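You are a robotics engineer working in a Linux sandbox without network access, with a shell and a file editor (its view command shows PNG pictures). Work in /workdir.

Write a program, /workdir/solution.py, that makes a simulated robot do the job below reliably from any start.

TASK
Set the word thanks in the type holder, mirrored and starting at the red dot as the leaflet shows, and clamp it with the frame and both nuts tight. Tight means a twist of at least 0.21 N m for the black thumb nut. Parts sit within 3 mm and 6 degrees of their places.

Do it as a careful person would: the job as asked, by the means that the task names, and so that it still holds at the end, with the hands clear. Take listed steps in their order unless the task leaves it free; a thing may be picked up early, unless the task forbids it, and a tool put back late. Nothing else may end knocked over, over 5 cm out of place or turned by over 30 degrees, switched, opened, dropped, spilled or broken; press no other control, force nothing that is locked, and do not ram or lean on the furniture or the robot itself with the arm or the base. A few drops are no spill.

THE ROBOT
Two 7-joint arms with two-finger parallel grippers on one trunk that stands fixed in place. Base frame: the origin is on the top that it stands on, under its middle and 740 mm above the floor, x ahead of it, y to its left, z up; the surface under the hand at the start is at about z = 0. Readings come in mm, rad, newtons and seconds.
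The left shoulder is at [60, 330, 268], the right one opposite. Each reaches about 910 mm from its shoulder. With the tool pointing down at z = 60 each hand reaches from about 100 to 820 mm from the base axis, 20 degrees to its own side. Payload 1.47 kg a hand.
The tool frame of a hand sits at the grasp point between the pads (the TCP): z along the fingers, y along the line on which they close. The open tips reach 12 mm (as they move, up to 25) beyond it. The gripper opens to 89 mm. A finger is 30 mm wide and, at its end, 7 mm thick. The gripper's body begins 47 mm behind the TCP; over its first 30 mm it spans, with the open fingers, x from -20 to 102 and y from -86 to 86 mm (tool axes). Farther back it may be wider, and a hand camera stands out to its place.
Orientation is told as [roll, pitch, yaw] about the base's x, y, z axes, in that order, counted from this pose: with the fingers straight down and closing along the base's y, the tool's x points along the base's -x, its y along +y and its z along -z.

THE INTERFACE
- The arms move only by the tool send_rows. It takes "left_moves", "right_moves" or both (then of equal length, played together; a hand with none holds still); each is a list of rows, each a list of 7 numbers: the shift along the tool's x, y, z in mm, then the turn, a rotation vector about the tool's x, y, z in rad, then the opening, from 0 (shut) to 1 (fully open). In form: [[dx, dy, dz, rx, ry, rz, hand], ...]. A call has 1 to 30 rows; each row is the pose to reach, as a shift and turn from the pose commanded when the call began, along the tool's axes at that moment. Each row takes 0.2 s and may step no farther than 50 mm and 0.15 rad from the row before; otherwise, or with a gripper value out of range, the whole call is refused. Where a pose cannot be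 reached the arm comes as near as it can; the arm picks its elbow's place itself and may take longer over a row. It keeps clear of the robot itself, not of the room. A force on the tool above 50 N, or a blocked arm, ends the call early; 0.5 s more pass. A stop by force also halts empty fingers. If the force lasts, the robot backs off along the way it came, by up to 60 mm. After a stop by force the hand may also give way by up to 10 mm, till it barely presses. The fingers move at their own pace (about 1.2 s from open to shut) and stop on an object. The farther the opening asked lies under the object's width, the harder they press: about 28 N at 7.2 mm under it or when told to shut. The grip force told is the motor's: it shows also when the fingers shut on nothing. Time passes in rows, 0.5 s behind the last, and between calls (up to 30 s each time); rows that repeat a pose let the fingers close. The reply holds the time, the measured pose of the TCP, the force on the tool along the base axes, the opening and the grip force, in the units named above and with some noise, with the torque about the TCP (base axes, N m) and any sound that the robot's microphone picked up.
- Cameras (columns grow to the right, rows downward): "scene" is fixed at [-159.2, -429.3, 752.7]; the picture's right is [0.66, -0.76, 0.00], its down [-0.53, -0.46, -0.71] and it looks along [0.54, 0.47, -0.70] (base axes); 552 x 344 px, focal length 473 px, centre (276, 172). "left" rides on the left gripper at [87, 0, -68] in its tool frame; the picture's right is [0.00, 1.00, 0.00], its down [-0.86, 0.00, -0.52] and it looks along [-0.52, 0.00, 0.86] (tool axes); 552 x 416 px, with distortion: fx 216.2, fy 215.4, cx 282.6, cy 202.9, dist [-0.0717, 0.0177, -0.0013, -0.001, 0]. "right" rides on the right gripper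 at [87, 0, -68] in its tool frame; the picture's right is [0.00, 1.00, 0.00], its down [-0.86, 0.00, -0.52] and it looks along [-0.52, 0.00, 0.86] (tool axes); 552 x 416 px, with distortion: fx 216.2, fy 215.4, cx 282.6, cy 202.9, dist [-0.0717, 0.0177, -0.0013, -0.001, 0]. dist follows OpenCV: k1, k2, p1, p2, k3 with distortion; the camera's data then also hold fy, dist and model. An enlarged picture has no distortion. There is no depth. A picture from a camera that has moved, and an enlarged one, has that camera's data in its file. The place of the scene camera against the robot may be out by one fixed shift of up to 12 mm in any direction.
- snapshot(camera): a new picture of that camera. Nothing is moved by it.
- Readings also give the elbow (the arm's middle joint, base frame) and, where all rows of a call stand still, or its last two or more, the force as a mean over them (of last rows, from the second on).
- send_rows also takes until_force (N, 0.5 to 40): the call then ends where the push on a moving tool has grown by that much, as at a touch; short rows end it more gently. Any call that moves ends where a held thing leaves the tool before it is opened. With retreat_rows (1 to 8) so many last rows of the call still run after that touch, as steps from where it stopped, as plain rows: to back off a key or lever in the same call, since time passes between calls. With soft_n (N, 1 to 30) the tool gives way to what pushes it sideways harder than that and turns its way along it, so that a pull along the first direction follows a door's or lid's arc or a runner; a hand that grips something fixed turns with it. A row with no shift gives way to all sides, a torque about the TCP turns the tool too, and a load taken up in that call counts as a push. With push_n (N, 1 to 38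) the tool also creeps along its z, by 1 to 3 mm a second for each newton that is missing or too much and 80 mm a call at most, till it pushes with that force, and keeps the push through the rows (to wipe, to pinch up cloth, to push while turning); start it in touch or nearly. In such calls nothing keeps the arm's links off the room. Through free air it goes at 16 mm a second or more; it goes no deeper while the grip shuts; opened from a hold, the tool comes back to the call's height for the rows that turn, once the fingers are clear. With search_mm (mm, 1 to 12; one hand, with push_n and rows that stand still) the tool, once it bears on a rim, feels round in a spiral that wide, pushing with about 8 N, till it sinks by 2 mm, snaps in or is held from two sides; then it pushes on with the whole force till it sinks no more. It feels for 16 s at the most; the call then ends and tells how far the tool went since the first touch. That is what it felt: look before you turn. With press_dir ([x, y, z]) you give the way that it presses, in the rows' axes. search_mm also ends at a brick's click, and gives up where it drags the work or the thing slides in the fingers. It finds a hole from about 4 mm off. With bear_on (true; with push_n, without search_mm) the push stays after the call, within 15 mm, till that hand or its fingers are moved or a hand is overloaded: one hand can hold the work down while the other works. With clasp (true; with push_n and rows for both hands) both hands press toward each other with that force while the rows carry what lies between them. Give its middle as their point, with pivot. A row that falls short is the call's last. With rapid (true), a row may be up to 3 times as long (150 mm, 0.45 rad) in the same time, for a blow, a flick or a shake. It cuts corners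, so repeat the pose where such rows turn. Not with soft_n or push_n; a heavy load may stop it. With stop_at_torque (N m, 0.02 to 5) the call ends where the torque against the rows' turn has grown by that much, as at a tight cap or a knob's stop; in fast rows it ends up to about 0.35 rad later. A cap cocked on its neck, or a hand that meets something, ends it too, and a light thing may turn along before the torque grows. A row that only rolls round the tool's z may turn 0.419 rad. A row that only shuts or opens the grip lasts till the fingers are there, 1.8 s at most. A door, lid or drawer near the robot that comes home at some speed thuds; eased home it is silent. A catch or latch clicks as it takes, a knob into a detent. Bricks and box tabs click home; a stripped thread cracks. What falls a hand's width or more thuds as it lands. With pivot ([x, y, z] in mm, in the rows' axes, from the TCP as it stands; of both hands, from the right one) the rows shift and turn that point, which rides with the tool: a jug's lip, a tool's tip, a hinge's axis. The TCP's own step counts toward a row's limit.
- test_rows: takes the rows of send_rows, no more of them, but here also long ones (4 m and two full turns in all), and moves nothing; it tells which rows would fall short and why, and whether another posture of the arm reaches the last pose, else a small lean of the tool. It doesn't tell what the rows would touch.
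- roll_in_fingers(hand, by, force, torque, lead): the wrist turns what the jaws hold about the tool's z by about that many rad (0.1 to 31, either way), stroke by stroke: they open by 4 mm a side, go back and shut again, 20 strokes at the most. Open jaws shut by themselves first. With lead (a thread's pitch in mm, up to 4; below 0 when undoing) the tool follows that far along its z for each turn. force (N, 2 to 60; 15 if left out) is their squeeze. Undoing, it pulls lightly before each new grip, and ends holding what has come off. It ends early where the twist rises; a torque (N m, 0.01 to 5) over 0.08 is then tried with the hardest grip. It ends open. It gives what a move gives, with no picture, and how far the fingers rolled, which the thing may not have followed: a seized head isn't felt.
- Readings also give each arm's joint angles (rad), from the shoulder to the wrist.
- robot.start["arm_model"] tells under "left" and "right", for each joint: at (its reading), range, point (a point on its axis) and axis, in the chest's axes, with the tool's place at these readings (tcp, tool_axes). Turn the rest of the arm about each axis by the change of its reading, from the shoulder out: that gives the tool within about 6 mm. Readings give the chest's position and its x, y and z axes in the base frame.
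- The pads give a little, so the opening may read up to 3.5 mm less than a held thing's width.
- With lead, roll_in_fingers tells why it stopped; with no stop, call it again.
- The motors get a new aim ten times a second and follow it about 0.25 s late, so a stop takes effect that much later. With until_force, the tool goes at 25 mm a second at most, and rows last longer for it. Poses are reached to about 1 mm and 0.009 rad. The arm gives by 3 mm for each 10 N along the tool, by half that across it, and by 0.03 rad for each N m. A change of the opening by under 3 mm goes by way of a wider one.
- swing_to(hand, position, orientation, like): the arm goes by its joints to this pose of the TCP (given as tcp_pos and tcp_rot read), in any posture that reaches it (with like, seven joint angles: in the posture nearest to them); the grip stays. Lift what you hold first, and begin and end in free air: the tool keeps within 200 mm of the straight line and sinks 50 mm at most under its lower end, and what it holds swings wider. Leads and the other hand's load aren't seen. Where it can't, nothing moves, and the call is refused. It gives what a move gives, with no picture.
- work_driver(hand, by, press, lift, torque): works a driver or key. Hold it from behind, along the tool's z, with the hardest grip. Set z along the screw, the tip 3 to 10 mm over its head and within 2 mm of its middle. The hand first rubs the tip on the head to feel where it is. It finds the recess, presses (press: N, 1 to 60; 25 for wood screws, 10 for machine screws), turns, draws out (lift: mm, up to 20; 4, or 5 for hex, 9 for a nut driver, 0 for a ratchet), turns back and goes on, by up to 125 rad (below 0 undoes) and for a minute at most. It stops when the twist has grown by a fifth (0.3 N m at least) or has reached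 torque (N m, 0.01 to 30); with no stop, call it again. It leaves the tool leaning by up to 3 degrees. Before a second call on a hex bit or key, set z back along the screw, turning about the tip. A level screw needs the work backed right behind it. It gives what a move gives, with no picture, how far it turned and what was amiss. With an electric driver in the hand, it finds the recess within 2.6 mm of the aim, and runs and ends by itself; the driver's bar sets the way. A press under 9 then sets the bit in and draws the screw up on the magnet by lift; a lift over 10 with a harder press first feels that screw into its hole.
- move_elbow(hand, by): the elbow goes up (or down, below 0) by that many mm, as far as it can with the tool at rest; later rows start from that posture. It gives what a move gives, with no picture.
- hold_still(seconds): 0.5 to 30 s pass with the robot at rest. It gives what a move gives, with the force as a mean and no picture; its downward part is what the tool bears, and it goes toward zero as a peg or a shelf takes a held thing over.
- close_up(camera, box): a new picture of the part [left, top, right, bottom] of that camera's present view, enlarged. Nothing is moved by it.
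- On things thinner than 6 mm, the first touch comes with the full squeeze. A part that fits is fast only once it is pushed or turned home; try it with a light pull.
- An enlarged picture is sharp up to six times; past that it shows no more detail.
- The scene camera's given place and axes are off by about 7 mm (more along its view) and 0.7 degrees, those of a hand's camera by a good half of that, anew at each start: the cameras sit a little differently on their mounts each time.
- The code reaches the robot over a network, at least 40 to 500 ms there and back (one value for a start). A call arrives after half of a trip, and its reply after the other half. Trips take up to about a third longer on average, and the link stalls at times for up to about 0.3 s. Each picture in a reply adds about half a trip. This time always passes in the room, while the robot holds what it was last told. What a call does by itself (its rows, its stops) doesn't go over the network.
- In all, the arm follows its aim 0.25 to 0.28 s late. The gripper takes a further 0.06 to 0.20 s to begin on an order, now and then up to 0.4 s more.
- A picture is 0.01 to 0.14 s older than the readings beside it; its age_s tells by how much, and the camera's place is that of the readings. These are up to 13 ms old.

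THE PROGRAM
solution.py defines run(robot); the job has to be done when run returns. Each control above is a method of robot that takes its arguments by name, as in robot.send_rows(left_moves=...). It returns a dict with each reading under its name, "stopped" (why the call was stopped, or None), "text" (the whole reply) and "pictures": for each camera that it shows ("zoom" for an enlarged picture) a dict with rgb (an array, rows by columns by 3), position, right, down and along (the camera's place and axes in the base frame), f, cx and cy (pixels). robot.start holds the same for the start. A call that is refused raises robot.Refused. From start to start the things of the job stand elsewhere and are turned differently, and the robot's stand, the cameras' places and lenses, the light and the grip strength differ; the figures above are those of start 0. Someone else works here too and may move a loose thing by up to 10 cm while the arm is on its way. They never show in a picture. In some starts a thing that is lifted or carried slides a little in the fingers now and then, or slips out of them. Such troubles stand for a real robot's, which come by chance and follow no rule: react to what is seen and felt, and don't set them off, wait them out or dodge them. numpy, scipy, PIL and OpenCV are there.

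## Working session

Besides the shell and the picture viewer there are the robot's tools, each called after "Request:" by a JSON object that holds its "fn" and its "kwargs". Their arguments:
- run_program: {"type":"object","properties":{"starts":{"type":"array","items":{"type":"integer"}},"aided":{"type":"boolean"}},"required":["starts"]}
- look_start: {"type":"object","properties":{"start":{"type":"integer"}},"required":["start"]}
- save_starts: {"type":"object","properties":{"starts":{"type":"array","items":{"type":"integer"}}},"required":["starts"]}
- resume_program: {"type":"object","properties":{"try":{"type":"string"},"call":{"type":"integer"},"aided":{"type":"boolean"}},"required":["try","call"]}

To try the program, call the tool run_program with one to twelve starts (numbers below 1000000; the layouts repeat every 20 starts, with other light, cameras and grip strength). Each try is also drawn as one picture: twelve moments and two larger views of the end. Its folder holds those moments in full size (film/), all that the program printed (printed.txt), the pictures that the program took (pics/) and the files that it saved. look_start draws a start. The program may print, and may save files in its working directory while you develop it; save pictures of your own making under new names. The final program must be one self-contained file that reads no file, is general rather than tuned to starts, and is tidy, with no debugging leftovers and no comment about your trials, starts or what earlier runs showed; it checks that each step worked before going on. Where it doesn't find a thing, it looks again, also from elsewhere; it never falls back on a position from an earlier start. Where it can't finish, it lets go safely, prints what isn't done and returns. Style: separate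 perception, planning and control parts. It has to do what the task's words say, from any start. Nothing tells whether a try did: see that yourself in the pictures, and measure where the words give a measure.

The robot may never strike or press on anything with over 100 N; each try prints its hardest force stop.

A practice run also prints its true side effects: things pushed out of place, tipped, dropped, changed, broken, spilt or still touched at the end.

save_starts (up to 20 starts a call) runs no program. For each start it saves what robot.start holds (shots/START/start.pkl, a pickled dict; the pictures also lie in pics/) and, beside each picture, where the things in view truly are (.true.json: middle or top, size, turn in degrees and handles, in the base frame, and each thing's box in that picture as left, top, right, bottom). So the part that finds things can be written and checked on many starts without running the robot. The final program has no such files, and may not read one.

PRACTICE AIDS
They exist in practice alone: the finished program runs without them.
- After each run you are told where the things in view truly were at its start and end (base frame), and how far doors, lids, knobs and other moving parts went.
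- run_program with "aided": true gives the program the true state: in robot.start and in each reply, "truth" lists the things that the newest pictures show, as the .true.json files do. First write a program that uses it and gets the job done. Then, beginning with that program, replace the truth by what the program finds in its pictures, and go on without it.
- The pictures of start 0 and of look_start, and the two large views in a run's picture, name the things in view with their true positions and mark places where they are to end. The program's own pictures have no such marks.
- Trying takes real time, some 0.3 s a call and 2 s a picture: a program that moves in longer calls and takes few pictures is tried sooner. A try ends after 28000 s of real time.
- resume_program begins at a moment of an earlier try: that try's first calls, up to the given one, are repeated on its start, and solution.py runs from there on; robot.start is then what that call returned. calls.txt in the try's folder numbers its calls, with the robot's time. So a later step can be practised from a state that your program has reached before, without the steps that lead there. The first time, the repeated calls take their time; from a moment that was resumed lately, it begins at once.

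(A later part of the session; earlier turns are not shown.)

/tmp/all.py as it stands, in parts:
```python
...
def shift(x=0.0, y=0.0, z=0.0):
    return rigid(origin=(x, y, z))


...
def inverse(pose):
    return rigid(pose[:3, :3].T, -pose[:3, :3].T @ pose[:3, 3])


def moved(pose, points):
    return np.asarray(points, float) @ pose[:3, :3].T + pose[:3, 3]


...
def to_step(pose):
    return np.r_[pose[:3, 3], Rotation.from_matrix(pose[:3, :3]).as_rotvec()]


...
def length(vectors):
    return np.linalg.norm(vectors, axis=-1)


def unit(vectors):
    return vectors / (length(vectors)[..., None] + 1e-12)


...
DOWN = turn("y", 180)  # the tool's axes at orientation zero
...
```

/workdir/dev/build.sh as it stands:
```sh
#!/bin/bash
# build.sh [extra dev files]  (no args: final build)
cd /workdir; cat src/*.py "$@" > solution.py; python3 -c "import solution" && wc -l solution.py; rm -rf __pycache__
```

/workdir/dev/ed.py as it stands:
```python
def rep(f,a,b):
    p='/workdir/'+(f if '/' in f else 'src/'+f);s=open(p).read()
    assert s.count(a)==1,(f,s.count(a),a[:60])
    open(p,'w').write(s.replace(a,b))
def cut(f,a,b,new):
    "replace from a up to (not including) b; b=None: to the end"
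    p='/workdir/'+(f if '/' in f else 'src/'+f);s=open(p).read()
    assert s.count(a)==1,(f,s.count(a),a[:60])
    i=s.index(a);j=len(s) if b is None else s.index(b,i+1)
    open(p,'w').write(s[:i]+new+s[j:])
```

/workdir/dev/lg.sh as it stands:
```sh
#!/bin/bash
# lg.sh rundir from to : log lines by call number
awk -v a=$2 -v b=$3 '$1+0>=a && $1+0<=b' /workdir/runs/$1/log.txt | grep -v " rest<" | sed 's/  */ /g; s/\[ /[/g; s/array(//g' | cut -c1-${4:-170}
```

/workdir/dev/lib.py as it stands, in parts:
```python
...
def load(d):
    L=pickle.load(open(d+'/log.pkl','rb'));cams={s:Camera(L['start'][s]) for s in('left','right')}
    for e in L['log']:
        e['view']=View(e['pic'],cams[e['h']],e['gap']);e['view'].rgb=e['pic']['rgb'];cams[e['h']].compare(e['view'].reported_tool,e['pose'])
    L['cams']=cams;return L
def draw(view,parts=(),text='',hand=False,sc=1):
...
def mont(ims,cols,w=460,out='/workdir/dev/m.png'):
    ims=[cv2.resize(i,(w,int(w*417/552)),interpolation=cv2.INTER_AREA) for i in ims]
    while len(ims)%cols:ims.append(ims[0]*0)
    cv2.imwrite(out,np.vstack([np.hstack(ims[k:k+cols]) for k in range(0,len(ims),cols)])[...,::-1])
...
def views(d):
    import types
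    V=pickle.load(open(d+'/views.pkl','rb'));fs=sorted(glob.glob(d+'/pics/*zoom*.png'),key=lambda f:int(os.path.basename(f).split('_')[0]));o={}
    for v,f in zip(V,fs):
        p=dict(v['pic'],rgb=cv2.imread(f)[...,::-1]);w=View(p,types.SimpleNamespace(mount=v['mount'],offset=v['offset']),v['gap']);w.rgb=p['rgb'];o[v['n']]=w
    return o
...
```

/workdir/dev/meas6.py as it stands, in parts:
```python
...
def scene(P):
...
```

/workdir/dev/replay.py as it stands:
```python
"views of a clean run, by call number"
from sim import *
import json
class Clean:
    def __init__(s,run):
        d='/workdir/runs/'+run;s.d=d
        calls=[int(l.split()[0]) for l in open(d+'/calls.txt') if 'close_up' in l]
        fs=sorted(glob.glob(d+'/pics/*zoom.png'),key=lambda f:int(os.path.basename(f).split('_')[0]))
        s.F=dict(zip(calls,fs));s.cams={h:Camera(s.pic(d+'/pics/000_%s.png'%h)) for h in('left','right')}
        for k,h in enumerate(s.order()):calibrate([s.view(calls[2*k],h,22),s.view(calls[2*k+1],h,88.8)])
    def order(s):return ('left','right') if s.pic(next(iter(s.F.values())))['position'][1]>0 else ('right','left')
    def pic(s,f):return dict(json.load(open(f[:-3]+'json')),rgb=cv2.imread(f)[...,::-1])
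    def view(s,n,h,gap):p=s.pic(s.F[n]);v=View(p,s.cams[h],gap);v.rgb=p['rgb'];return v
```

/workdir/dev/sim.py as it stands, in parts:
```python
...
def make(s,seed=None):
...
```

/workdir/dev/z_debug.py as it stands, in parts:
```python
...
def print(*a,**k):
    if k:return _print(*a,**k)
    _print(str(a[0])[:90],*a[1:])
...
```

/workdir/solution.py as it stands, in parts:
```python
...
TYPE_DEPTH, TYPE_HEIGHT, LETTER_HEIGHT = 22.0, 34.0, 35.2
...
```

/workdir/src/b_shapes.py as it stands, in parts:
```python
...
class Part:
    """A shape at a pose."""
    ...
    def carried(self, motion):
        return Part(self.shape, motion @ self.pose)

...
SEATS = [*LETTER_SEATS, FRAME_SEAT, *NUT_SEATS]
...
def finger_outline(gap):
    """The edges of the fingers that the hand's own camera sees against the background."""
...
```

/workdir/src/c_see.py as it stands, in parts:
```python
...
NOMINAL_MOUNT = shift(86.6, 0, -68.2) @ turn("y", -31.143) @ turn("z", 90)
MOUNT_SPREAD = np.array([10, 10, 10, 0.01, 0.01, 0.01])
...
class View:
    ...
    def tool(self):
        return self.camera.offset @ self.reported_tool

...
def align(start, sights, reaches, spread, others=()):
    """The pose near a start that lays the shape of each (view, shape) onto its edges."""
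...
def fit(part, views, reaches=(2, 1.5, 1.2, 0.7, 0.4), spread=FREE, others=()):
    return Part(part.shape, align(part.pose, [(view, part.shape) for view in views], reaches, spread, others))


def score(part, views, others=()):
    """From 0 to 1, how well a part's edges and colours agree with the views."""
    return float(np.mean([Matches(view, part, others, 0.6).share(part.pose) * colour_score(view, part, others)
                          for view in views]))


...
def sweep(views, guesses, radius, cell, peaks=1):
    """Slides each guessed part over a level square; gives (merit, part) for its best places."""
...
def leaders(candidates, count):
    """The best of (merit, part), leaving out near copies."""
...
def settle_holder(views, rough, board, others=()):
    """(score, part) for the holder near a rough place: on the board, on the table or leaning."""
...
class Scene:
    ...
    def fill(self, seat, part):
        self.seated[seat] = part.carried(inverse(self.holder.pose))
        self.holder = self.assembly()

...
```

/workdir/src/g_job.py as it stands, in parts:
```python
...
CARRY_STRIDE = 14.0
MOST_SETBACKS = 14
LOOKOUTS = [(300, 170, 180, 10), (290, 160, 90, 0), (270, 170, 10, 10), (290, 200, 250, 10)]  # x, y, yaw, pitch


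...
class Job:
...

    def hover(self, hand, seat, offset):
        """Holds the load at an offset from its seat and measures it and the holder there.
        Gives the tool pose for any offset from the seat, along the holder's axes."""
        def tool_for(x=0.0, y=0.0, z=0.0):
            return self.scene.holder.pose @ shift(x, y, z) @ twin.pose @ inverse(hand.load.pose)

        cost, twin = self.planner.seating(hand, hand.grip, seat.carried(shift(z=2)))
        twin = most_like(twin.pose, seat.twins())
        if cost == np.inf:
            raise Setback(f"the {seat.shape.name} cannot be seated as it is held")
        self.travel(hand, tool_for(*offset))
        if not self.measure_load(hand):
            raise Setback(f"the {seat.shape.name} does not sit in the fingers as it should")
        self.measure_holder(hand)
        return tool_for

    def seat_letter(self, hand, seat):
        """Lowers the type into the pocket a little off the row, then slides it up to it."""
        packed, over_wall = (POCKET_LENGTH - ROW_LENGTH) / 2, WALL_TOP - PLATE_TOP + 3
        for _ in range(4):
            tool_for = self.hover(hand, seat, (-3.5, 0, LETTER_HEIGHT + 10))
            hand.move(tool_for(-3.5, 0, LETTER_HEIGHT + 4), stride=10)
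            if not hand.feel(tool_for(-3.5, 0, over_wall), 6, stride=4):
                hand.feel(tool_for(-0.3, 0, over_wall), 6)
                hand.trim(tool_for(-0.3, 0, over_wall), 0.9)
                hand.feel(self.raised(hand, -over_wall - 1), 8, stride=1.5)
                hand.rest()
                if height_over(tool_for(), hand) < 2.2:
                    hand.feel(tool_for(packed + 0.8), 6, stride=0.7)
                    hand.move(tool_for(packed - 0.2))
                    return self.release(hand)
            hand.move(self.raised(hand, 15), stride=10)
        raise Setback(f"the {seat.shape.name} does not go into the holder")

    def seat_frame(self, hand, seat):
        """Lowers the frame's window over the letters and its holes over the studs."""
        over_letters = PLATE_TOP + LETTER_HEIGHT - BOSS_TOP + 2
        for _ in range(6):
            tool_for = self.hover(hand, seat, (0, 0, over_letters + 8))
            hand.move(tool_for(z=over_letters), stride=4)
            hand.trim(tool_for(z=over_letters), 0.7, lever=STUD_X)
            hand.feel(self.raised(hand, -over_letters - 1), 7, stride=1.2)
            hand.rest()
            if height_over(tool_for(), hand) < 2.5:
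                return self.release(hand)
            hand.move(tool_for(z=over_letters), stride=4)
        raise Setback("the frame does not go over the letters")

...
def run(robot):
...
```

```bash
cd /workdir/dev; python3 - <<'E'
import numpy as np
D={160:[(323,2,-89),(324,-51,-89),(323,-30,91),(323,-6,-89),(322,16,91),(322,36,-89),(322,54,90),(323,2,-89),(325,-98),(321,102)],
161:[(285,-45,88),(287,8,88),(286,-13,-92),(285,-36,88),(284,-58,-92),(283,-78,88),(283,-97,88),(285,-44,88),(289,55),(281,-145)],
164:[(380,-23,93),(377,30,93),(378,9,-87),(379,-14,93),(380,-36,93),(382,-56,93),(382,-74,93),(380,-22,-87),(375,77),(385,-122)],
165:[(207,-113,-120),(179,-159,-120),(189,-140,-120),(201,-120,-120),(212,-102,60),(222,-84,-120),(232,-69,-120),(206,-114,-121),(155,-199),(256,-27)],
168:[(288,127,117),(264,174,117),(273,155,117),(284,134,117),(294,115,117),(303,97,117),(311,81,117),(288,127,-63),(243,216),(333,38)],
170:[(281,81,-90),(280,29,-90),(280,50,-90),(280,73,-90),(281,95,90),(281,115,-90),(281,133,-91),(281,80,89),(280,-19),(282,181)],
171:[(262,-64,-136),(224,-100,-136),(239,-85,-136),(256,-69,-136),(272,-54,44),(287,-41,-136),(300,-28,-136),(262,-63,-136),(190,-133),(335,5)],
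173:[(238,105,139),(198,140,139),(214,126,-41),(231,111,139),(248,97,139),(263,83,139),(277,71,139),(237,106,-41),(162,171),(313,40)],
175:[(281,39,-90),(281,-14,-90),(281,7,90),(280,31,-90),(281,52,-90),(281,73,-90),(281,91,-90),(281,40,-90),(281,-61),(281,139)],
177:[(187,-2,55),(217,41,55),(205,24,-125),(192,5,55),(179,-13,55),(167,-30,55),(157,-44,55),(186,-2,54),(245,79),(129,-84)],
178:[(219,-23,87),(222,27,86),(221,6,-93),(219,-17,87),(218,-39,87),(217,-59,87),(216,-77,87),(219,-24,-94),(225,77),(213,-123)],
179:[(182,85,49),(217,125,49),(203,109,49),(187,92,49),(173,76,-131),(160,60,49),(148,47,-131),(182,86,49),(248,161),(116,10)]}
W=np.array([18,24,22.5,21,19.5,16.5]);X=[*(W.sum()/2-np.cumsum(W)+W/2),0,100,-100];sym=[360,180,360,180,360,180,180]
for s,(H,*P) in D.items():
    a=np.radians(H[2]);u=np.array([np.cos(a),np.sin(a)])
    print(s,'worst mm %.1f'%max(np.linalg.norm(np.array(p[:2])-H[:2]-x*u) for p,x in zip(P,X)),'worst deg',max(abs((p[2]-H[2]+m/2)%m-m/2) for p,m in zip(P,sym)))
E
python3 - <<'E'
from replay import *
C=Clean('057_start170');T={int(l.split()[0]):float(l.split()[1]) for l in open(C.d+'/calls.txt')}
print([(n,T[n]) for n,f in C.F.items() if json.load(open(f[:-3]+'json'))['f']<230])
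for h in('left','right'):print(h,to_step(inverse(NOMINAL_MOUNT)@C.cams[h].mount)*[1,1,1,57,57,57])
ims=[];N=list(C.F)
for k,h in enumerate(C.order()):
    for n,g in zip(N[2*k:2*k+2],(22,88.8)):
        v=C.view(n,h,g);ims.append(draw(v,[Part(finger_outline(g),v.tool)],h))
for n in [n for n in N if 235<n<330][:8]:
    im=cv2.imread(C.F[n])[...,::-1].copy();cv2.putText(im,'%d'%n,(4,18),0,.6,(255,0,0),2);ims.append(im)
mont(ims,4,480)
E
```

```text
160 worst mm 1.4 worst deg 1.0
161 worst mm 1.7 worst deg 0.0
164 worst mm 1.6 worst deg 0.0
165 worst mm 2.7 worst deg 1.0
168 worst mm 1.2 worst deg 0.0
170 worst mm 1.1 worst deg 1.0
171 worst mm 1.2 worst deg 0.0
173 worst mm 1.7 worst deg 0.0
175 worst mm 1.2 worst deg 0.0
177 worst mm 1.1 worst deg 1.0
178 worst mm 1.8 worst deg 1.0
179 worst mm 1.8 worst deg 0.0
[(22, 35.0), (24, 36.6), (219, 354.6), (384, 627.4), (386, 629.0), (497, 821.0), (499, 822.6), (612, 1020.4), (614, 1022.0), (728, 1221.1), (730, 1222.7), (858, 1441.1), (947, 1677.8), (949, 1679.4)]
left [ 1.61 -0.02  3.05 -0.08  0.1   0.27]
right [2.58 3.7  1.35 0.14 0.18 0.32]
```

View /workdir/dev/m.png

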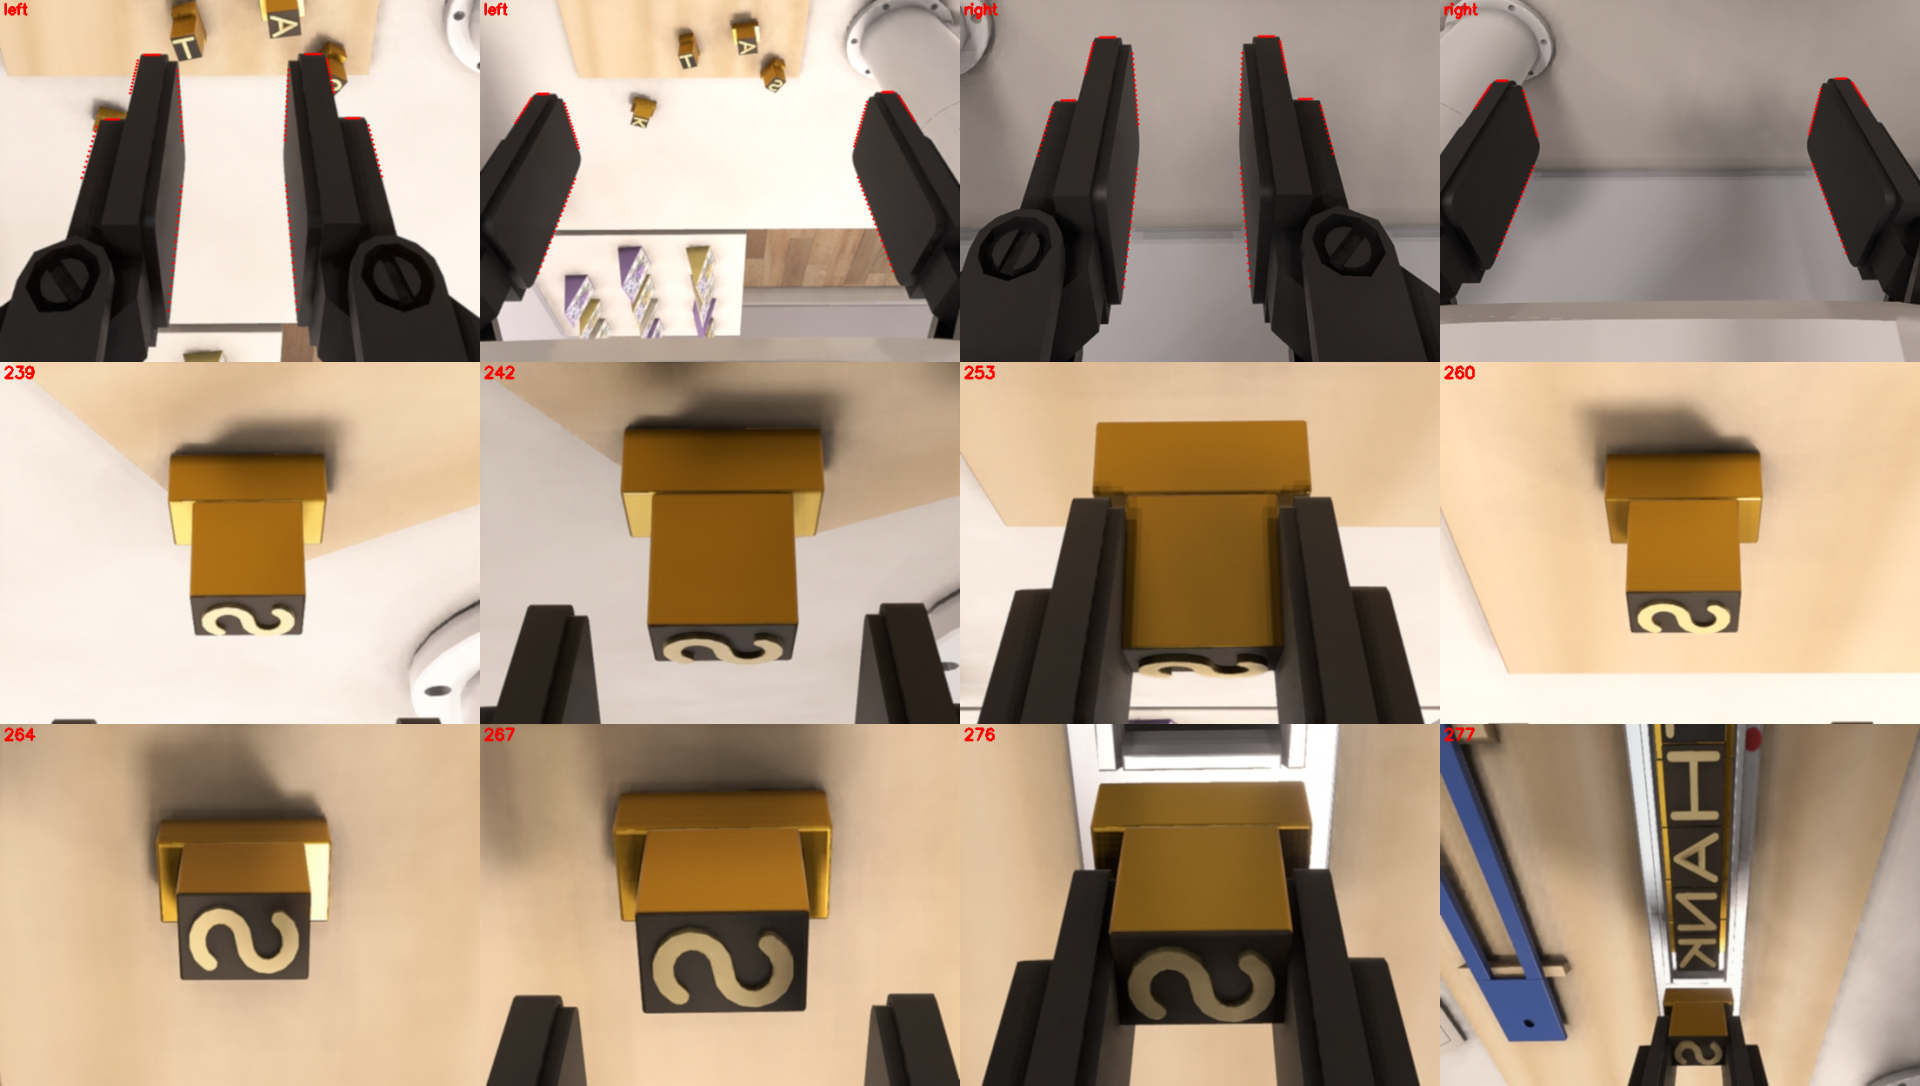

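View /workdir/runs/057_start170/film.png

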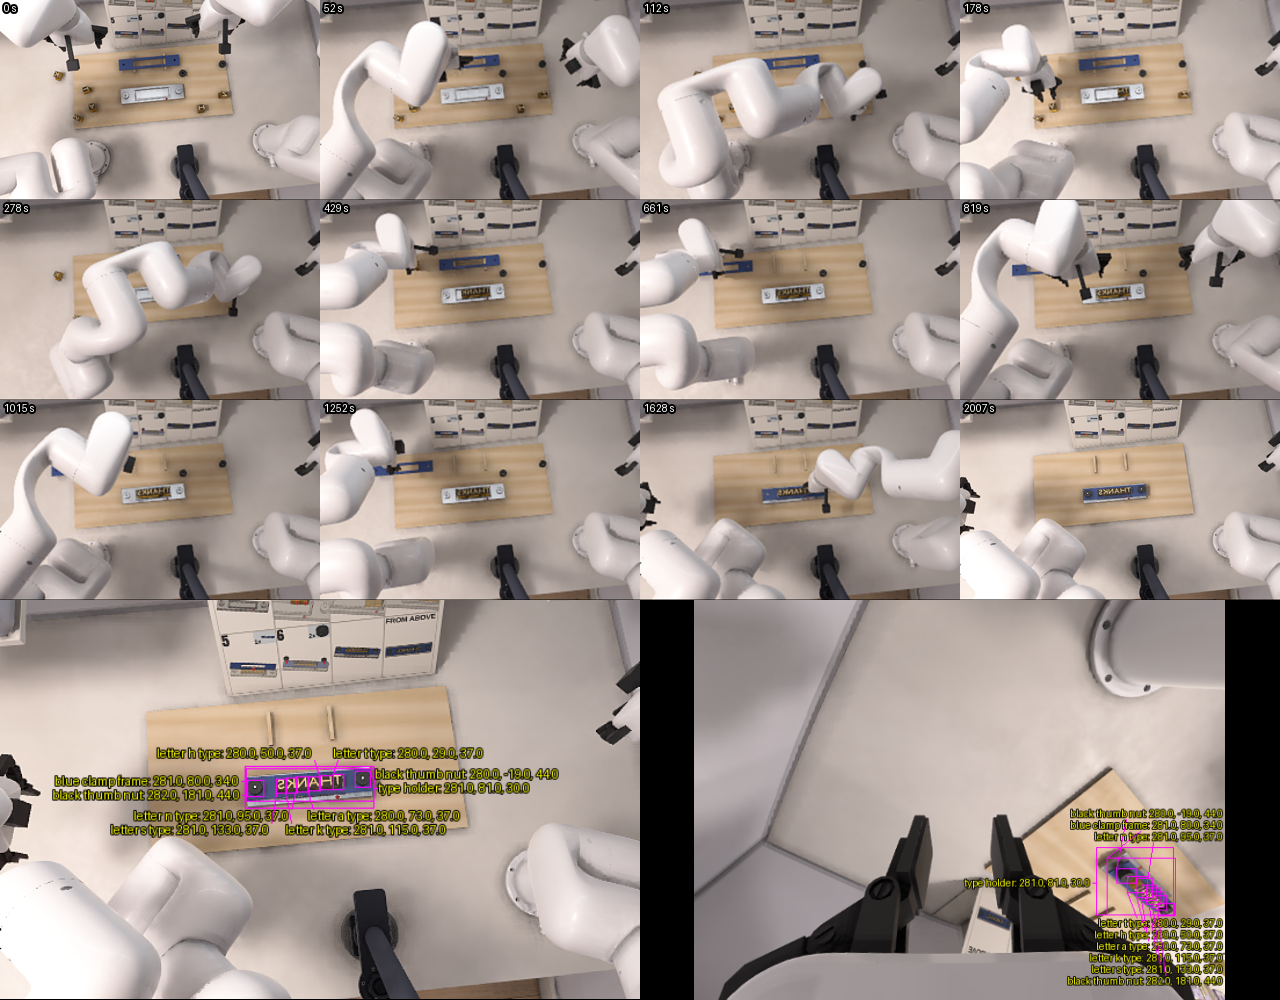

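```bash
cd /workdir/dev; cat z_stop.py; python3 - <<'E'
from replay import *
C=Clean('057_start170');j=make(10);sc=j.scene;N=list(C.F);print(to_step(sc.holder.pose))
for n in (25,26):
    h='left' if C.pic(C.F[n])['position'][1]>0 else 'right';v=C.view(n,h,89);q,H=settle_holder([v],sc.holder,sc.board);print(n,h,q,to_step(H.pose), to_step(fit(H,[v]).pose))
for s in SEATS[:6]:sc.fill(s,s.carried(sc.holder.pose))
sc.holder=sc.holder.carried(shift(0,-7))
M=[n for n in N if 290<n<380];print(M);ims=[]
for n in M[:14]:
    v=C.view(n,'left',43);q,H=settle_holder([v],sc.holder,sc.board);ims.append(draw(v,[],'%d'%n));print(n,round(q,2),to_step(H.pose),to_step(v.tool@DOWN))
mont(ims[:6],3,620)
E
sed -n '296,345p' ../runs/057_start170/calls.txt | awk '{printf "%s:%s:%s ", $1,$2,substr($4,1,5)}'
```

```text
_fill=Job.fill
def _fill2(s,seat):
    if seat.shape is NUT:raise KeyboardInterrupt('frame seated')
    return _fill(s,seat)
Job.fill=_fill2;MOST_SETBACKS=4
[280.    90.     8.5    0.     0.    -1.57]
25 left 0.8027437104550548 [279.18  89.69   7.96  -0.     0.    -1.57] [278.51  89.36   6.1   -0.02  -0.    -1.57]
26 right 0.796030893201954 [278.87  92.44   7.97  -0.    -0.    -1.57] [278.67  93.87   6.06   0.01  -0.    -1.57]
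[293, 297, 300, 308, 309, 317, 318, 328, 329, 337, 338, 348, 349, 357, 358, 370, 377]
293 0.86 [277.8   84.48   8.02   0.     0.    -1.59] [278.7  147.81 130.32   0.     0.     1.56]
297 0.88 [278.48  83.97   8.12   0.    -0.    -1.57] [403.98  89.48 112.9    0.    -0.     1.57]
300 0.91 [278.34  84.72   7.99  -0.    -0.    -1.57] [402.77  87.19  70.61   0.    -0.     1.57]
308 0.61 [278.41  84.49   8.05   0.     0.    -1.58] [278.18  83.19  89.89   0.     0.     1.56]
309 0.61 [278.34  84.52   8.06   0.     0.    -1.58] [278.18  83.19  89.89   0.     0.     1.56]
317 0.6 [278.17  84.1    8.01  -0.     0.    -1.58] [277.67  83.05  90.54   0.     0.     1.56]
318 0.59 [278.13  84.2    7.98  -0.     0.    -1.58] [277.67  83.05  90.54   0.     0.     1.56]
328 0.6 [278.29  84.55   8.05   0.     0.    -1.58] [277.52  82.64  90.54   0.    -0.01   1.57]
329 0.59 [278.33  84.58   8.05   0.     0.    -1.58] [277.52  82.65  90.55   0.    -0.01   1.57]
337 0.61 [278.38  84.23   8.02   0.     0.    -1.58] [277.64  83.43  89.93   0.    -0.01   1.57]
338 0.59 [278.36  84.22   8.03  -0.     0.    -1.58] [277.64  83.43  89.93   0.    -0.01   1.57]
348 0.6 [278.57  84.09   8.03   0.     0.    -1.58] [278.02  82.96  89.93  -0.     0.     1.56]
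349 0.61 [278.48  84.14   8.04   0.     0.    -1.58] [278.02  82.96  90.02  -0.     0.     1.56]
357 0.61 [278.44  84.38   8.03   0.     0.    -1.58] [278.11  82.57  90.68   0.01  -0.     1.57]
296:475.1:hold_ 297:475.4:close 298:478.7:send_ 299:480.0:hold_ 300:480.2:close 301:482.8:send_ 302:484.1:hold_ 303:485.4:send_ 304:486.9:send_ 305:491.6:send_ 306:493.5:send_ 307:494.7:hold_ 308:495.0:close 309:498.2:close 310:499.7:send_ 311:500.9:hold_ 312:503.6:send_ 313:504.9:hold_ 314:506.1:send_ 315:508.8:send_ 316:510.0:hold_ 317:510.3:close 318:513.4:close 319:515.0:send_ 320:516.3:hold_ 321:517.3:send_ 322:518.6:hold_ 323:521.2:send_ 324:522.5:hold_ 325:523.6:send_ 326:526.3:send_ 327:527.6:hold_ 328:527.9:close 329:531.5:close 330:532.9:send_ 331:534.2:hold_ 332:536.9:send_ 333:538.1:hold_ 334:539.3:send_ 335:541.9:send_ 336:543.1:hold_ 337:543.4:close 338:546.5:close 339:548.2:send_ 340:549.5:hold_ 341:550.4:send_ 342:551.7:hold_ 343:554.2:send_ 344:555.4:hold_ 345:556.6:send_ 
```

View /workdir/dev/m.png

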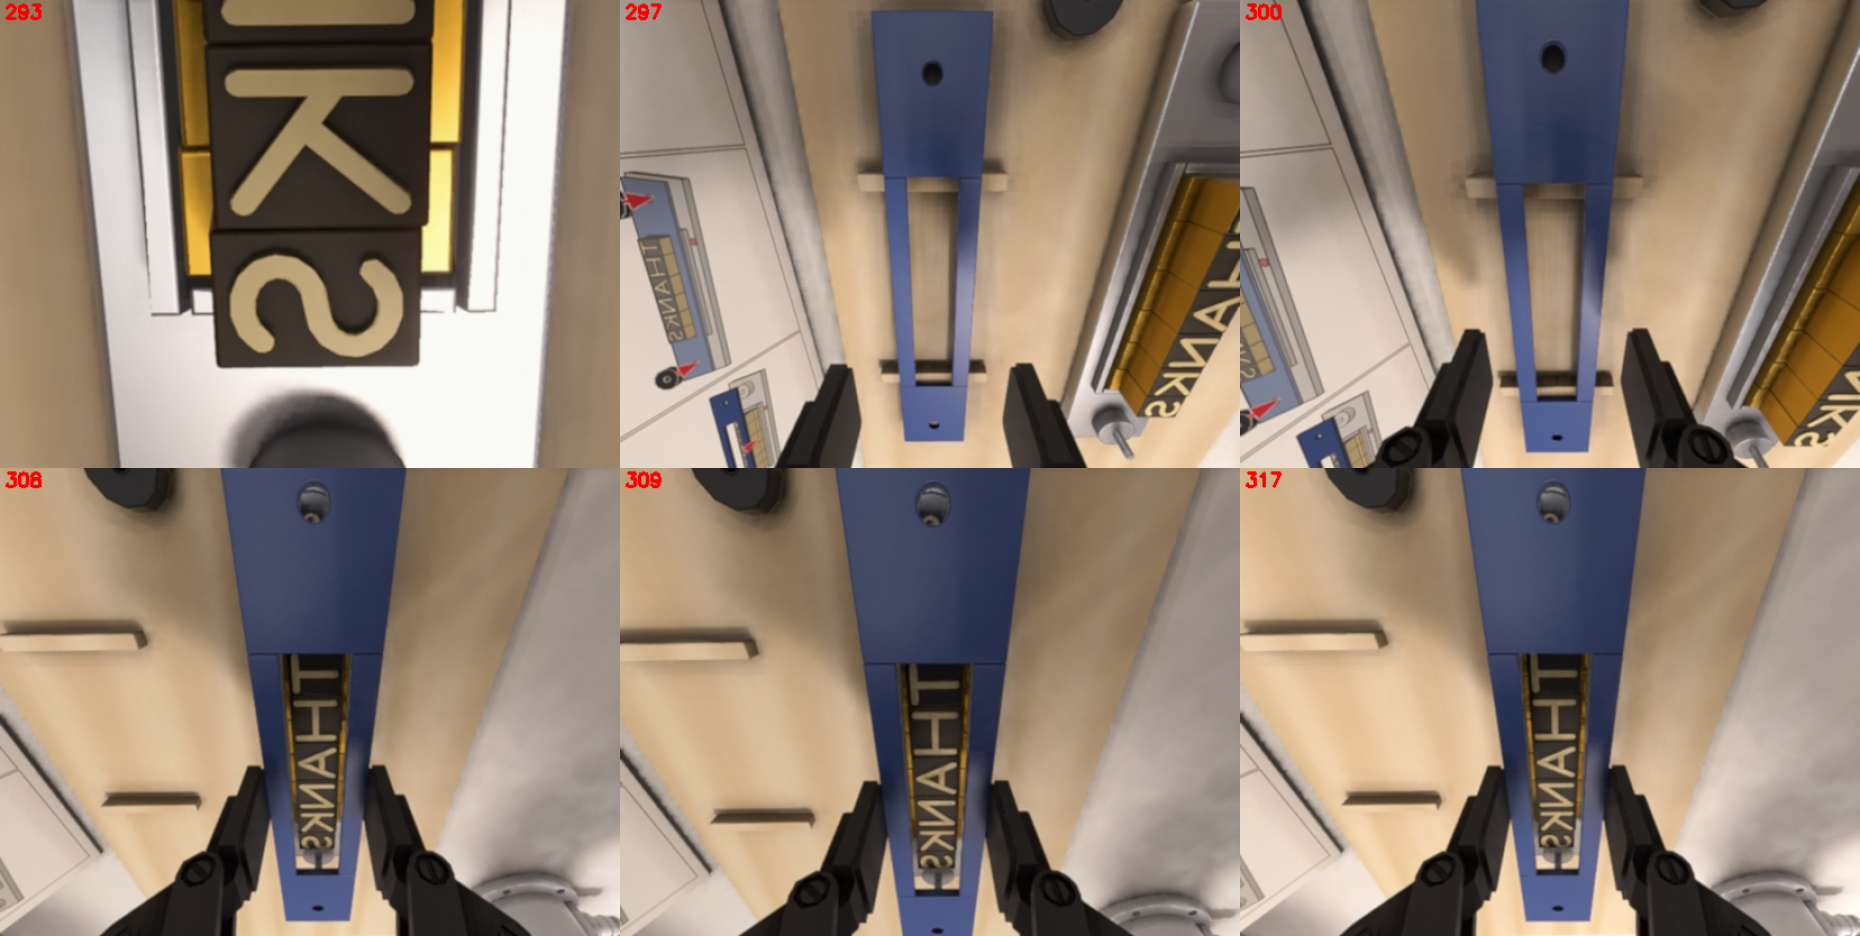

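```bash
cd /workdir/dev; cp ../solution.py ../bak/solution_057.py; python3 - <<'E'
exec(open('/workdir/dev/ed.py').read())
rep('g_job.py','''MOST_SETBACKS = 14
''','''MOST_SETBACKS = 14
NUDGES = [(0, 0), (0, 0), (-1.5, 0), (1.5, 0), (0, -0.9), (0, 0.9), (-3, 0)]  # of the aim at a seat, try by try
''')
rep('g_job.py','''    def hover(self, hand, seat, offset):''','''    def hover(self, hand, seat, offset, nudge=(0, 0)):''')
rep('g_job.py','''self.scene.holder.pose @ shift(x, y, z) @ twin.pose''','''self.scene.holder.pose @ shift(*nudge) @ shift(x, y, z) @ twin.pose''')
rep('g_job.py','''        for _ in range(4):
            tool_for = self.hover(hand, seat, (-3.5, 0, LETTER_HEIGHT + 10))''','''        for nudge in NUDGES:
            tool_for = self.hover(hand, seat, (-3.5, 0, LETTER_HEIGHT + 10), nudge)''')
rep('g_job.py','''        for _ in range(6):
            tool_for = self.hover(hand, seat, (0, 0, over_letters + 8))''','''        for nudge in NUDGES:
            tool_for = self.hover(hand, seat, (0, 0, over_letters + 8), nudge)''')
E
echo "_LIMIT=780" >> z_stop.py; cd ..; dev/build.sh dev/z_debug.py dev/z_stop.py
```

```text
2326 solution.py
```

Request:
{"fn": "run_program", "kwargs": {"starts": [170,178], "aided": true}}

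```text
start 170: the program ran to its end; ended at 497 s after 301 calls; force stops 0; side effects: none; picture: runs/058_start170/film.png
truly, at the start (base frame, mm): type holder middle [280.0, 90.0, 30.0], turned -90.0 degrees; letter t type middle [316.0, 335.0, 25.0], turned -166.0 degrees; letter h type middle [205.0, -86.0, 25.0], turned 92.0 degrees; letter a type middle [248.0, 315.0, 25.0], turned 98.0 degrees; letter n type middle [248.0, -178.0, 25.0], turned -4.0 degrees; letter k type middle [386.0, 443.0, 17.0], turned -111.0 degrees; letter s type middle [212.0, 372.0, 25.0], turned -32.0 degrees; blue clamp frame middle [405.0, 90.0, 21.0], turned -90.0 degrees; black thumb nut middle [350.0, -35.0, 15.0], turned -70.0 degrees; black thumb nut middle [373.0, -195.0, 15.0], turned 10.0 degrees; leaflet middle [584.0, 17.0, 133.0], turned -88.0 degrees; type project board middle [320.0, 90.0, 9.0], turned -90.0 degrees
truly, at the end (base frame, mm): type holder middle [280.0, 89.0, 30.0], turned -90.0 degrees; letter t type middle [280.0, 36.0, 37.0], turned -90.0 degrees; letter h type middle [280.0, 57.0, 37.0], turned -90.0 degrees; letter a type middle [280.0, 81.0, 37.0], turned -90.0 degrees; letter n type middle [280.0, 103.0, 37.0], turned 90.0 degrees; letter k type middle [280.0, 123.0, 37.0], turned -90.0 degrees; letter s type middle [280.0, 141.0, 37.0], turned -90.0 degrees; blue clamp frame middle [280.0, 89.0, 35.0], turned -90.0 degrees; black thumb nut middle [350.0, -35.0, 15.0], turned -70.0 degrees; black thumb nut middle [373.0, -195.0, 15.0], turned 10.0 degrees; type project board middle [320.0, 90.0, 9.0], turned -90.0 degrees; leaflet middle [584.0, 17.0, 133.0], turned -88.0 degrees
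CRASH KeyboardInterrupt('frame seated')

start 178: the program ran to its end; ended at 793 s after 453 calls; force stops 0; side effects: none; picture: runs/058_start178/film.png
truly, at the start (base frame, mm): type holder middle [220.0, -23.0, 30.0], turned 87.0 degrees; letter t type middle [290.0, 184.0, 25.0], turned -172.0 degrees; letter h type middle [177.0, -216.0, 25.0], turned 45.0 degrees; letter a type middle [183.0, 211.0, 25.0], turned -169.0 degrees; letter n type middle [227.0, -340.0, 17.0], turned 164.0 degrees; letter k type middle [288.0, 283.0, 25.0], turned 83.0 degrees; letter s type middle [97.0, 234.0, 8.0], turned -162.0 degrees; blue clamp frame middle [355.0, -10.0, 21.0], turned -90.0 degrees; black thumb nut middle [297.0, -154.0, 15.0], turned 147.0 degrees; black thumb nut middle [313.0, -244.0, 15.0], turned 108.0 degrees; leaflet middle [538.0, -62.0, 133.0], turned -89.0 degrees; type project board middle [270.0, -10.0, 9.0], turned -90.0 degrees
truly, at the end (base frame, mm): type holder middle [220.0, -23.0, 30.0], turned 87.0 degrees; letter t type middle [223.0, 29.0, 37.0], turned 87.0 degrees; letter h type middle [222.0, 8.0, 37.0], turned -93.0 degrees; letter a type middle [221.0, -16.0, 37.0], turned 87.0 degrees; letter n type middle [219.0, -37.0, 37.0], turned 87.0 degrees; letter k type middle [218.0, -57.0, 37.0], turned 87.0 degrees; letter s type middle [217.0, -75.0, 37.0], turned 87.0 degrees; blue clamp frame middle [220.0, -24.0, 35.0], turned -93.0 degrees; black thumb nut middle [297.0, -154.0, 15.0], turned 147.0 degrees; black thumb nut middle [313.0, -244.0, 15.0], turned 108.0 degrees; type project board middle [270.0, -10.0, 9.0], turned -90.0 degrees; leaflet middle [538.0, -62.0, 133.0], turned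 -89.0 degrees
Setback: no hand can reach the letter S where it is.
CRASH KeyboardInterrupt('frame seated')
```

```bash
cd /workdir/dev; python3 - <<'E'
from replay import *
ims=[]
for run in('057_start170','058_start170','057_start178','058_start178'):
    C=Clean(run);N=list(C.F)
    for k,h in enumerate(C.order()):
        V=[C.view(n,h,g) for n,g in zip(N[2*k:2*k+2],(22,88.8))]
        print(run,h,to_step(inverse(NOMINAL_MOUNT)@C.cams[h].mount)*[1,1,1,57,57,57],[round(score(Part(finger_outline(v.gap),v.tool),[v]),2) for v in V])
    if run.startswith('058'):
        V=pickle.load(open(C.d+'/views.pkl','rb'));print([v['gap'] for v in V[:4]],[to_step(inverse(NOMINAL_MOUNT)@v['mount'])*[1,1,1,57,57,57] for v in V[4:6]])
E
grep -E "SETBACK|PLAN|TRUTH" ../runs/058_start178/log.txt | tail -22 | cut -c1-170; ./lg.sh 058_start170 280 301 150
```

```text
057_start170 left [ 1.61 -0.02  3.05 -0.08  0.1   0.27] [0.85, 0.97]
057_start170 right [2.58 3.7  1.35 0.14 0.18 0.32] [0.97, 0.97]
058_start170 left [ 1.96  0.03  3.22 -0.09 -0.02  0.33] [0.69, 0.97]
058_start170 right [2.59 3.54 1.48 0.05 0.18 0.33] [0.97, 0.97]
[21.7, 89.0, 21.6, 88.6] [array([ 1.06, -0.15,  3.  , -0.16,  0.32,  0.2 ]), array([2.96, 3.58, 1.82, 0.05, 0.04, 0.38])]
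057_start178 left [-1.37  0.72 -0.68  0.21  0.11 -0.17] [0.98, 0.97]
057_start178 right [-1.3  -1.45  2.37 -0.01 -0.1  -0.24] [0.98, 0.97]
058_start178 left [-1.32  0.48 -0.53  0.09  0.08 -0.16] [0.98, 0.97]
058_start178 right [-1.29 -1.4   2.35  0.02 -0.1  -0.24] [0.98, 0.97]
[22.0, 88.7, 22.0, 88.4] [array([-1.23,  0.51, -0.39,  0.1 ,  0.05, -0.14]), array([-1.28, -1.07,  2.77,  0.17, -0.1 , -0.23])]
78 PLAN letter H [ 176.7 -216.2   25.2] left cost 1.38 w 22.0 weak 0.30 tooltilt 12 None cpu 0.9
105 TRUTH letter h type [221.   6.  37.] yaw -93.0 tilt 0
108 PLAN letter A [182.  210.7  24.5] right cost 1.70 w 22.0 weak 0.33 tooltilt 15 (array([ 359.7, -189.1,    8. ]), 0) cpu 2.6
115 TRUTH letter a type [187. 141.  25.] yaw -173.0 tilt 0
117 SETBACK no hand can reach the letter S where it is
138 PLAN letter A [186.8 142.3  24.5] right cost 0.63 w 22.0 weak 0.00 tooltilt 0 None cpu 0.3
175 TRUTH letter a type [221. -16.  37.] yaw 87.0 tilt 0
178 PLAN letter N [ 227.2 -340.8   16.8] right cost 2.61 w 22.0 weak 0.30 tooltilt 12 None cpu 2.8
209 TRUTH letter n type [219. -40.  37.] yaw 87.0 tilt 0
212 PLAN letter K [287.4 284.4  24.6] right cost 1.06 w 22.0 weak 0.00 tooltilt 0 None cpu 0.4
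253 TRUTH letter k type [218. -60.  37.] yaw 87.0 tilt 0
256 PLAN letter S [ 96.2 234.7   8.1] right cost 4.35 w 35.2 weak 0.72 tooltilt 45 (array([248.1, 185.6,  16.2]), 90) cpu 5.8
263 PLAN letter S [ 97.5 234.2   8.2] left cost 4.73 w 0 weak 0.00 tooltilt 45 (array([110.7, 199.2,   8.2]), 90) cpu 3.5
288 TRUTH letter s type [ 96. 195.   8.] yaw -164.0 tilt 90
290 PLAN letter S [ 94.7 195.4   8.2] right cost 3.30 w 32.0 weak 0.52 tooltilt 45 (array([319.6, 173.9,  16.2]), 90) cpu 7.6
332 TRUTH letter s type [319. 191.  16.] yaw 147.0 tilt 90
334 PLAN letter S [319.  191.4  15.9] left cost 2.65 w 22.0 weak 0.75 tooltilt 37 (array([359.6, 190.9,   8. ]), 0) cpu 1.4
374 TRUTH letter s type [359. 191.  25.] yaw -120.0 tilt 0
377 PLAN letter S [359.2 191.5  24.7] left cost 0.88 w 22.0 weak 0.00 tooltilt 0 None cpu 0.5
422 TRUTH letter s type [217. -75.  37.] yaw 87.0 tilt 0
425 PLAN frame [355.1 -10.4  20.5] left cost 0.84 w 44.0 weak 0.30 tooltilt 0 None cpu 0.2
450 TRUTH blue clamp frame [220. -24.  35.] yaw -93.0 tilt 0
281 SEE inspect frame 0.81 [405.2 89.1 18. -0. 0. 90.1] tilt 0.0 cpu 0.4 ('err', [0.2, -0.9, -0.5]))
282 463 feel<reach_in l [405.1 88.9 70. ] F [0.7 -0.5 1.3] Tz -0.01 gap 54.4 0.1 
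284 SEE sees frame 0.87 moved [-0. 0.4 -0.2]
285 467 feel<reach_in l [404.8 89.2 42.1] F [-0.8 0.2 0.2] Tz 0.03 gap 54.4 0.1 
287 470 set_gap<pick l [404.9 89.3 42.4] F [-0.5 -0.2 -1. ] Tz -0.05 gap 44.1 27.4 
288 471 move<pick l [405.4 89.1 64.6] F [0.1 0.9 -1.1] Tz 0.0 gap 44.1 28.1 
289 475 follow<travel l [323.7 84.3 101.6] F [-0.8 -0.1 -1.1] Tz 0.0 gap 44.1 28.0 
290 477 follow<travel l [279.6 89. 90.4] F [0.5 -0.8 -1.2] Tz 0.0 gap 44.1 27.8 
292 SEE measure_load frame 0.84 [-0.4 -0.1 24.3 0. -0. -0. ] tilt 0.0 cpu 2.2 ('err', [-0.3, -0.6, 0.3]))
293 SEE measure holder 0.86 [-0.3 0.2 -0.1 -0. -0.1 -0. ] tilt 0.1 cpu 0.1 ('err', [-0. , -0.1, 1. ]))
294 482 move<seat_frame l [279.8 88.5 81.4] F [0. 0.4 -1.2] Tz 0.01 gap 44.1 28.0 
296 490 feel<seat_frame l [280.1 88.3 56.4] F [-1.6 0.2 3.5] Tz -0.08 gap 44.1 27.5 
298 TRUTH blue clamp frame [280. 89. 35.] yaw -90.0 tilt 0
298 493 set_gap<release l [279.9 88.7 57. ] F [0.6 -0.1 0.2] Tz -0.02 gap 56.2 0.1 
299 495 move<release l [279.4 88.7 125.5] F [-1.2 -0.5 -0.5] Tz 0.01 gap 56.2 0.0 
301 SEE seen_in_holder frame 0.86 [0.1 0. 23.9 0. -0. -0.1] tilt 0.0 cpu 0.2 ('err', [-0. , -0.2, -0.7]))
```

```bash
cd /workdir/dev; cat > t_cal9.py <<'E'
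from replay import *
def cal2(finger_views):
    view = finger_views[0]
    guesses = [Part(finger_outline(view.gap), shift(z=height) @ view.tool) for height in range(-12, 13, 2)]
    fingers = leaders(sweep([view], guesses, 16, 0.4), 1)[0]
    sights = [(view, finger_outline(view.gap)) for view in finger_views]
    sight=unit(view.tool[:3,3]-view.eye)
    poses=[align(shift(*d*sight)@fingers.pose, sights, (1, 1, 0.6, 0.4), MOUNT_SPREAD) for d in (0,-3,3,-6,6)]
    best=max(poses,key=lambda p:sum(score(Part(s,p),[v]) for v,s in sights))
    view.camera.mount = inverse(best) @ view.pose
for run in('057_start170','053_start15'):
    C=Clean(run);N=list(C.F);k=C.order().index('left');h='left'
    for gs in((22,88.8),(21.5,89),(22.5,89),(21.5,88.3),(22.5,88.3),(22.2,88.6),(21.8,88.6)):
      o=[]
      for f in(calibrate,cal2):
        C.cams[h].mount=NOMINAL_MOUNT;V=[C.view(n,h,g) for n,g in zip(N[2*k:2*k+2],gs)];f(V)
        o+=[to_step(inverse(NOMINAL_MOUNT)@C.cams[h].mount)*[1,1,1,57,57,57],[round(score(Part(finger_outline(v.gap),v.tool),[v]),2) for v in V]]
      print(run,gs,*o)
V=pickle.load(open(C.d+'/views.pkl','rb'));print([v['gap'] for v in V[:4]],[to_step(inverse(NOMINAL_MOUNT)@v['mount'])*[1,1,1,57,57,57] for v in V[4:6]])
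E
python3 t_cal9.py
```

```text
057_start170 (22, 88.8) [ 1.61 -0.02  3.05 -0.08  0.1   0.27] [0.85, 0.97] [ 1.6  -0.02  3.05 -0.07  0.11  0.27] [0.86, 0.97]
057_start170 (21.5, 89) [ 1.16 -0.53  3.14 -0.35  0.28  0.21] [0.98, 0.97] [ 1.17 -0.54  3.15 -0.36  0.28  0.21] [0.98, 0.97]
057_start170 (22.5, 89) [ 2.2  -0.36  3.02 -0.26 -0.13  0.36] [0.47, 0.97] [ 3.23  0.09  3.08 -0.06 -0.53  0.44] [0.63, 0.94]
057_start170 (21.5, 88.3) [ 1.21  0.08  3.78 -0.07  0.25  0.2 ] [0.97, 0.97] [ 1.21  0.08  3.78 -0.07  0.25  0.2 ] [0.97, 0.97]
057_start170 (22.5, 88.3) [ 1.83 -1.05  0.62 -0.36 -0.03  0.37] [0.78, 0.2] [ 2.94  0.15  3.86 -0.09 -0.4   0.51] [0.5, 0.95]
057_start170 (22.2, 88.6) [ 2.58 -0.04  3.48 -0.14 -0.27  0.41] [0.64, 0.97] [ 2.59 -0.04  3.48 -0.13 -0.28  0.41] [0.64, 0.97]
057_start170 (21.8, 88.6) [ 1.39  0.08  3.28 -0.04  0.18  0.23] [0.98, 0.97] [ 1.4   0.07  3.29 -0.04  0.18  0.23] [0.98, 0.97]
053_start15 (22, 88.8) [ 1.13 -1.17  9.19 -0.65  0.22  0.28] [0.98, 0.89] [ 1.13 -1.18  9.2  -0.66  0.22  0.28] [0.98, 0.89]
053_start15 (21.5, 89) [ 0.92 -1.54  9.27 -0.86  0.28  0.24] [0.83, 0.79] [ 0.95 -1.54  9.27 -0.86  0.27  0.24] [0.84, 0.79]
053_start15 (22.5, 89) [ 1.27 -1.08  8.67 -0.56  0.09  0.23] [0.84, 0.88] [ 1.29 -1.    8.57 -0.52  0.12  0.29] [0.89, 0.94]
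053_start15 (21.5, 88.3) [ 1.11 -1.23 10.16 -0.76  0.21  0.28] [0.93, 0.81] [ 1.12 -1.22 10.16 -0.75  0.21  0.28] [0.93, 0.81]
053_start15 (22.5, 88.3) [ 0.31 -0.45  9.38 -0.29  0.41 -0.03] [0.61, 0.85] [1.23 0.68 7.87 0.38 0.17 0.28] [0.93, 0.82]
053_start15 (22.2, 88.6) [ 1.26 -0.83  9.16 -0.45  0.13  0.28] [0.96, 0.92] [ 1.27 -0.83  9.16 -0.46  0.13  0.28] [0.96, 0.92]
053_start15 (21.8, 88.6) [ 1.1  -1.19  9.61 -0.7   0.23  0.28] [0.96, 0.87] [ 1.1  -1.2   9.61 -0.7   0.23  0.28] [0.96, 0.87]
[22.0, 88.9, 22.0, 88.9] [array([ 1.13, -1.28,  9.15, -0.71,  0.22,  0.28]), array([ 1.86,  0.72,  7.48, -0.22,  0.22,  0.42])]
```

```bash
cd /workdir/dev; cat > t_cal10.py <<'E'
from replay import *
def cal2(finger_views):
    def attempt(errors):
        sights = [(view, finger_outline(view.gap + error)) for view, error in zip(finger_views, errors)]
        pose = align(fingers.pose, sights, (1, 1, 0.6, 0.4), MOUNT_SPREAD)
        return sum(score(Part(shape, pose), [view]) for view, shape in sights) - 0.1 * np.abs(errors).sum(), pose

    first = finger_views[0]
    guesses = [Part(finger_outline(first.gap), shift(z=height) @ first.tool) for height in range(-12, 13, 2)]
    fingers = leaders(sweep([first], guesses, 16, 0.4), 1)[0]
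    attempts = map(attempt, itertools.product((0, -0.4, 0.4, -0.8, 0.8), repeat=len(finger_views)))
    first.camera.mount = inverse(max(attempts, key=itemgetter(0))[1]) @ first.pose
def one(run):
    C=Clean(run);N=list(C.F);out=[]
    for k,h in enumerate(C.order()):
        r=[]
        for f in(calibrate,cal2):
            P=[];t=time.process_time()
            for gs in((22,88.8),(21.5,89.2),(22.5,89.2),(21.5,88.3),(22.5,88.3)):
                C.cams[h].mount=NOMINAL_MOUNT;V=[C.view(n,h,g) for n,g in zip(N[2*k:2*k+2],gs)];f(V)
                P.append(moved(C.cams[h].mount@inverse(NOMINAL_MOUNT),(0,0,60)))
            r.append(np.array(P))
        out.append((length(r[0]-r[0][0]).max(),length(r[1]-r[1][0]).max(),length(r[0][0]-r[1][0]),(time.process_time()-t)/5,run,h))
    return out
if __name__=='__main__':
    from multiprocessing import Pool
    R=sum(Pool(2).map(one,[os.path.basename(d) for p in('054','057','053') for d in glob.glob('/workdir/runs/%s_*'%p)]),[])
    A=np.array([r[:4] for r in R]);print(len(A),'median',np.median(A,0),'90%',np.percentile(A,90,0),'max',A.max(0))
    for k in range(3):print(k,*['%.2f %.2f %.2f %.1f %s %s'%r for r in sorted(R,key=lambda r:-r[k])[:5]],sep='\n')
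E
time timeout 170 python3 t_cal10.py
```

```text
64 median [0.95 0.84 0.   0.58] 90% [1.54 1.05 0.27 0.64] max [3.45 1.12 0.82 0.7 ]
0
3.45 0.68 0.14 0.6 054_start152 left
3.26 0.73 0.02 0.6 053_start18 left
3.19 0.76 0.00 0.6 057_start171 right
2.69 0.83 0.18 0.6 054_start158 right
2.49 0.64 0.14 0.6 057_start170 left
1
1.12 1.12 0.00 0.6 057_start161 left
1.39 1.09 0.82 0.7 053_start10 left
1.08 1.08 0.00 0.7 057_start160 right
1.07 1.07 0.00 0.6 057_start171 left
1.07 1.07 0.00 0.6 054_start154 right
2
1.39 1.09 0.82 0.7 053_start10 left
1.55 0.45 0.77 0.6 054_start142 left
1.25 0.67 0.65 0.6 057_start164 left
1.19 0.59 0.59 0.6 053_start10 right
0.94 0.39 0.50 0.6 054_start147 right
real	2m13.403s
user	4m16.566s
sys	0m3.601s
```

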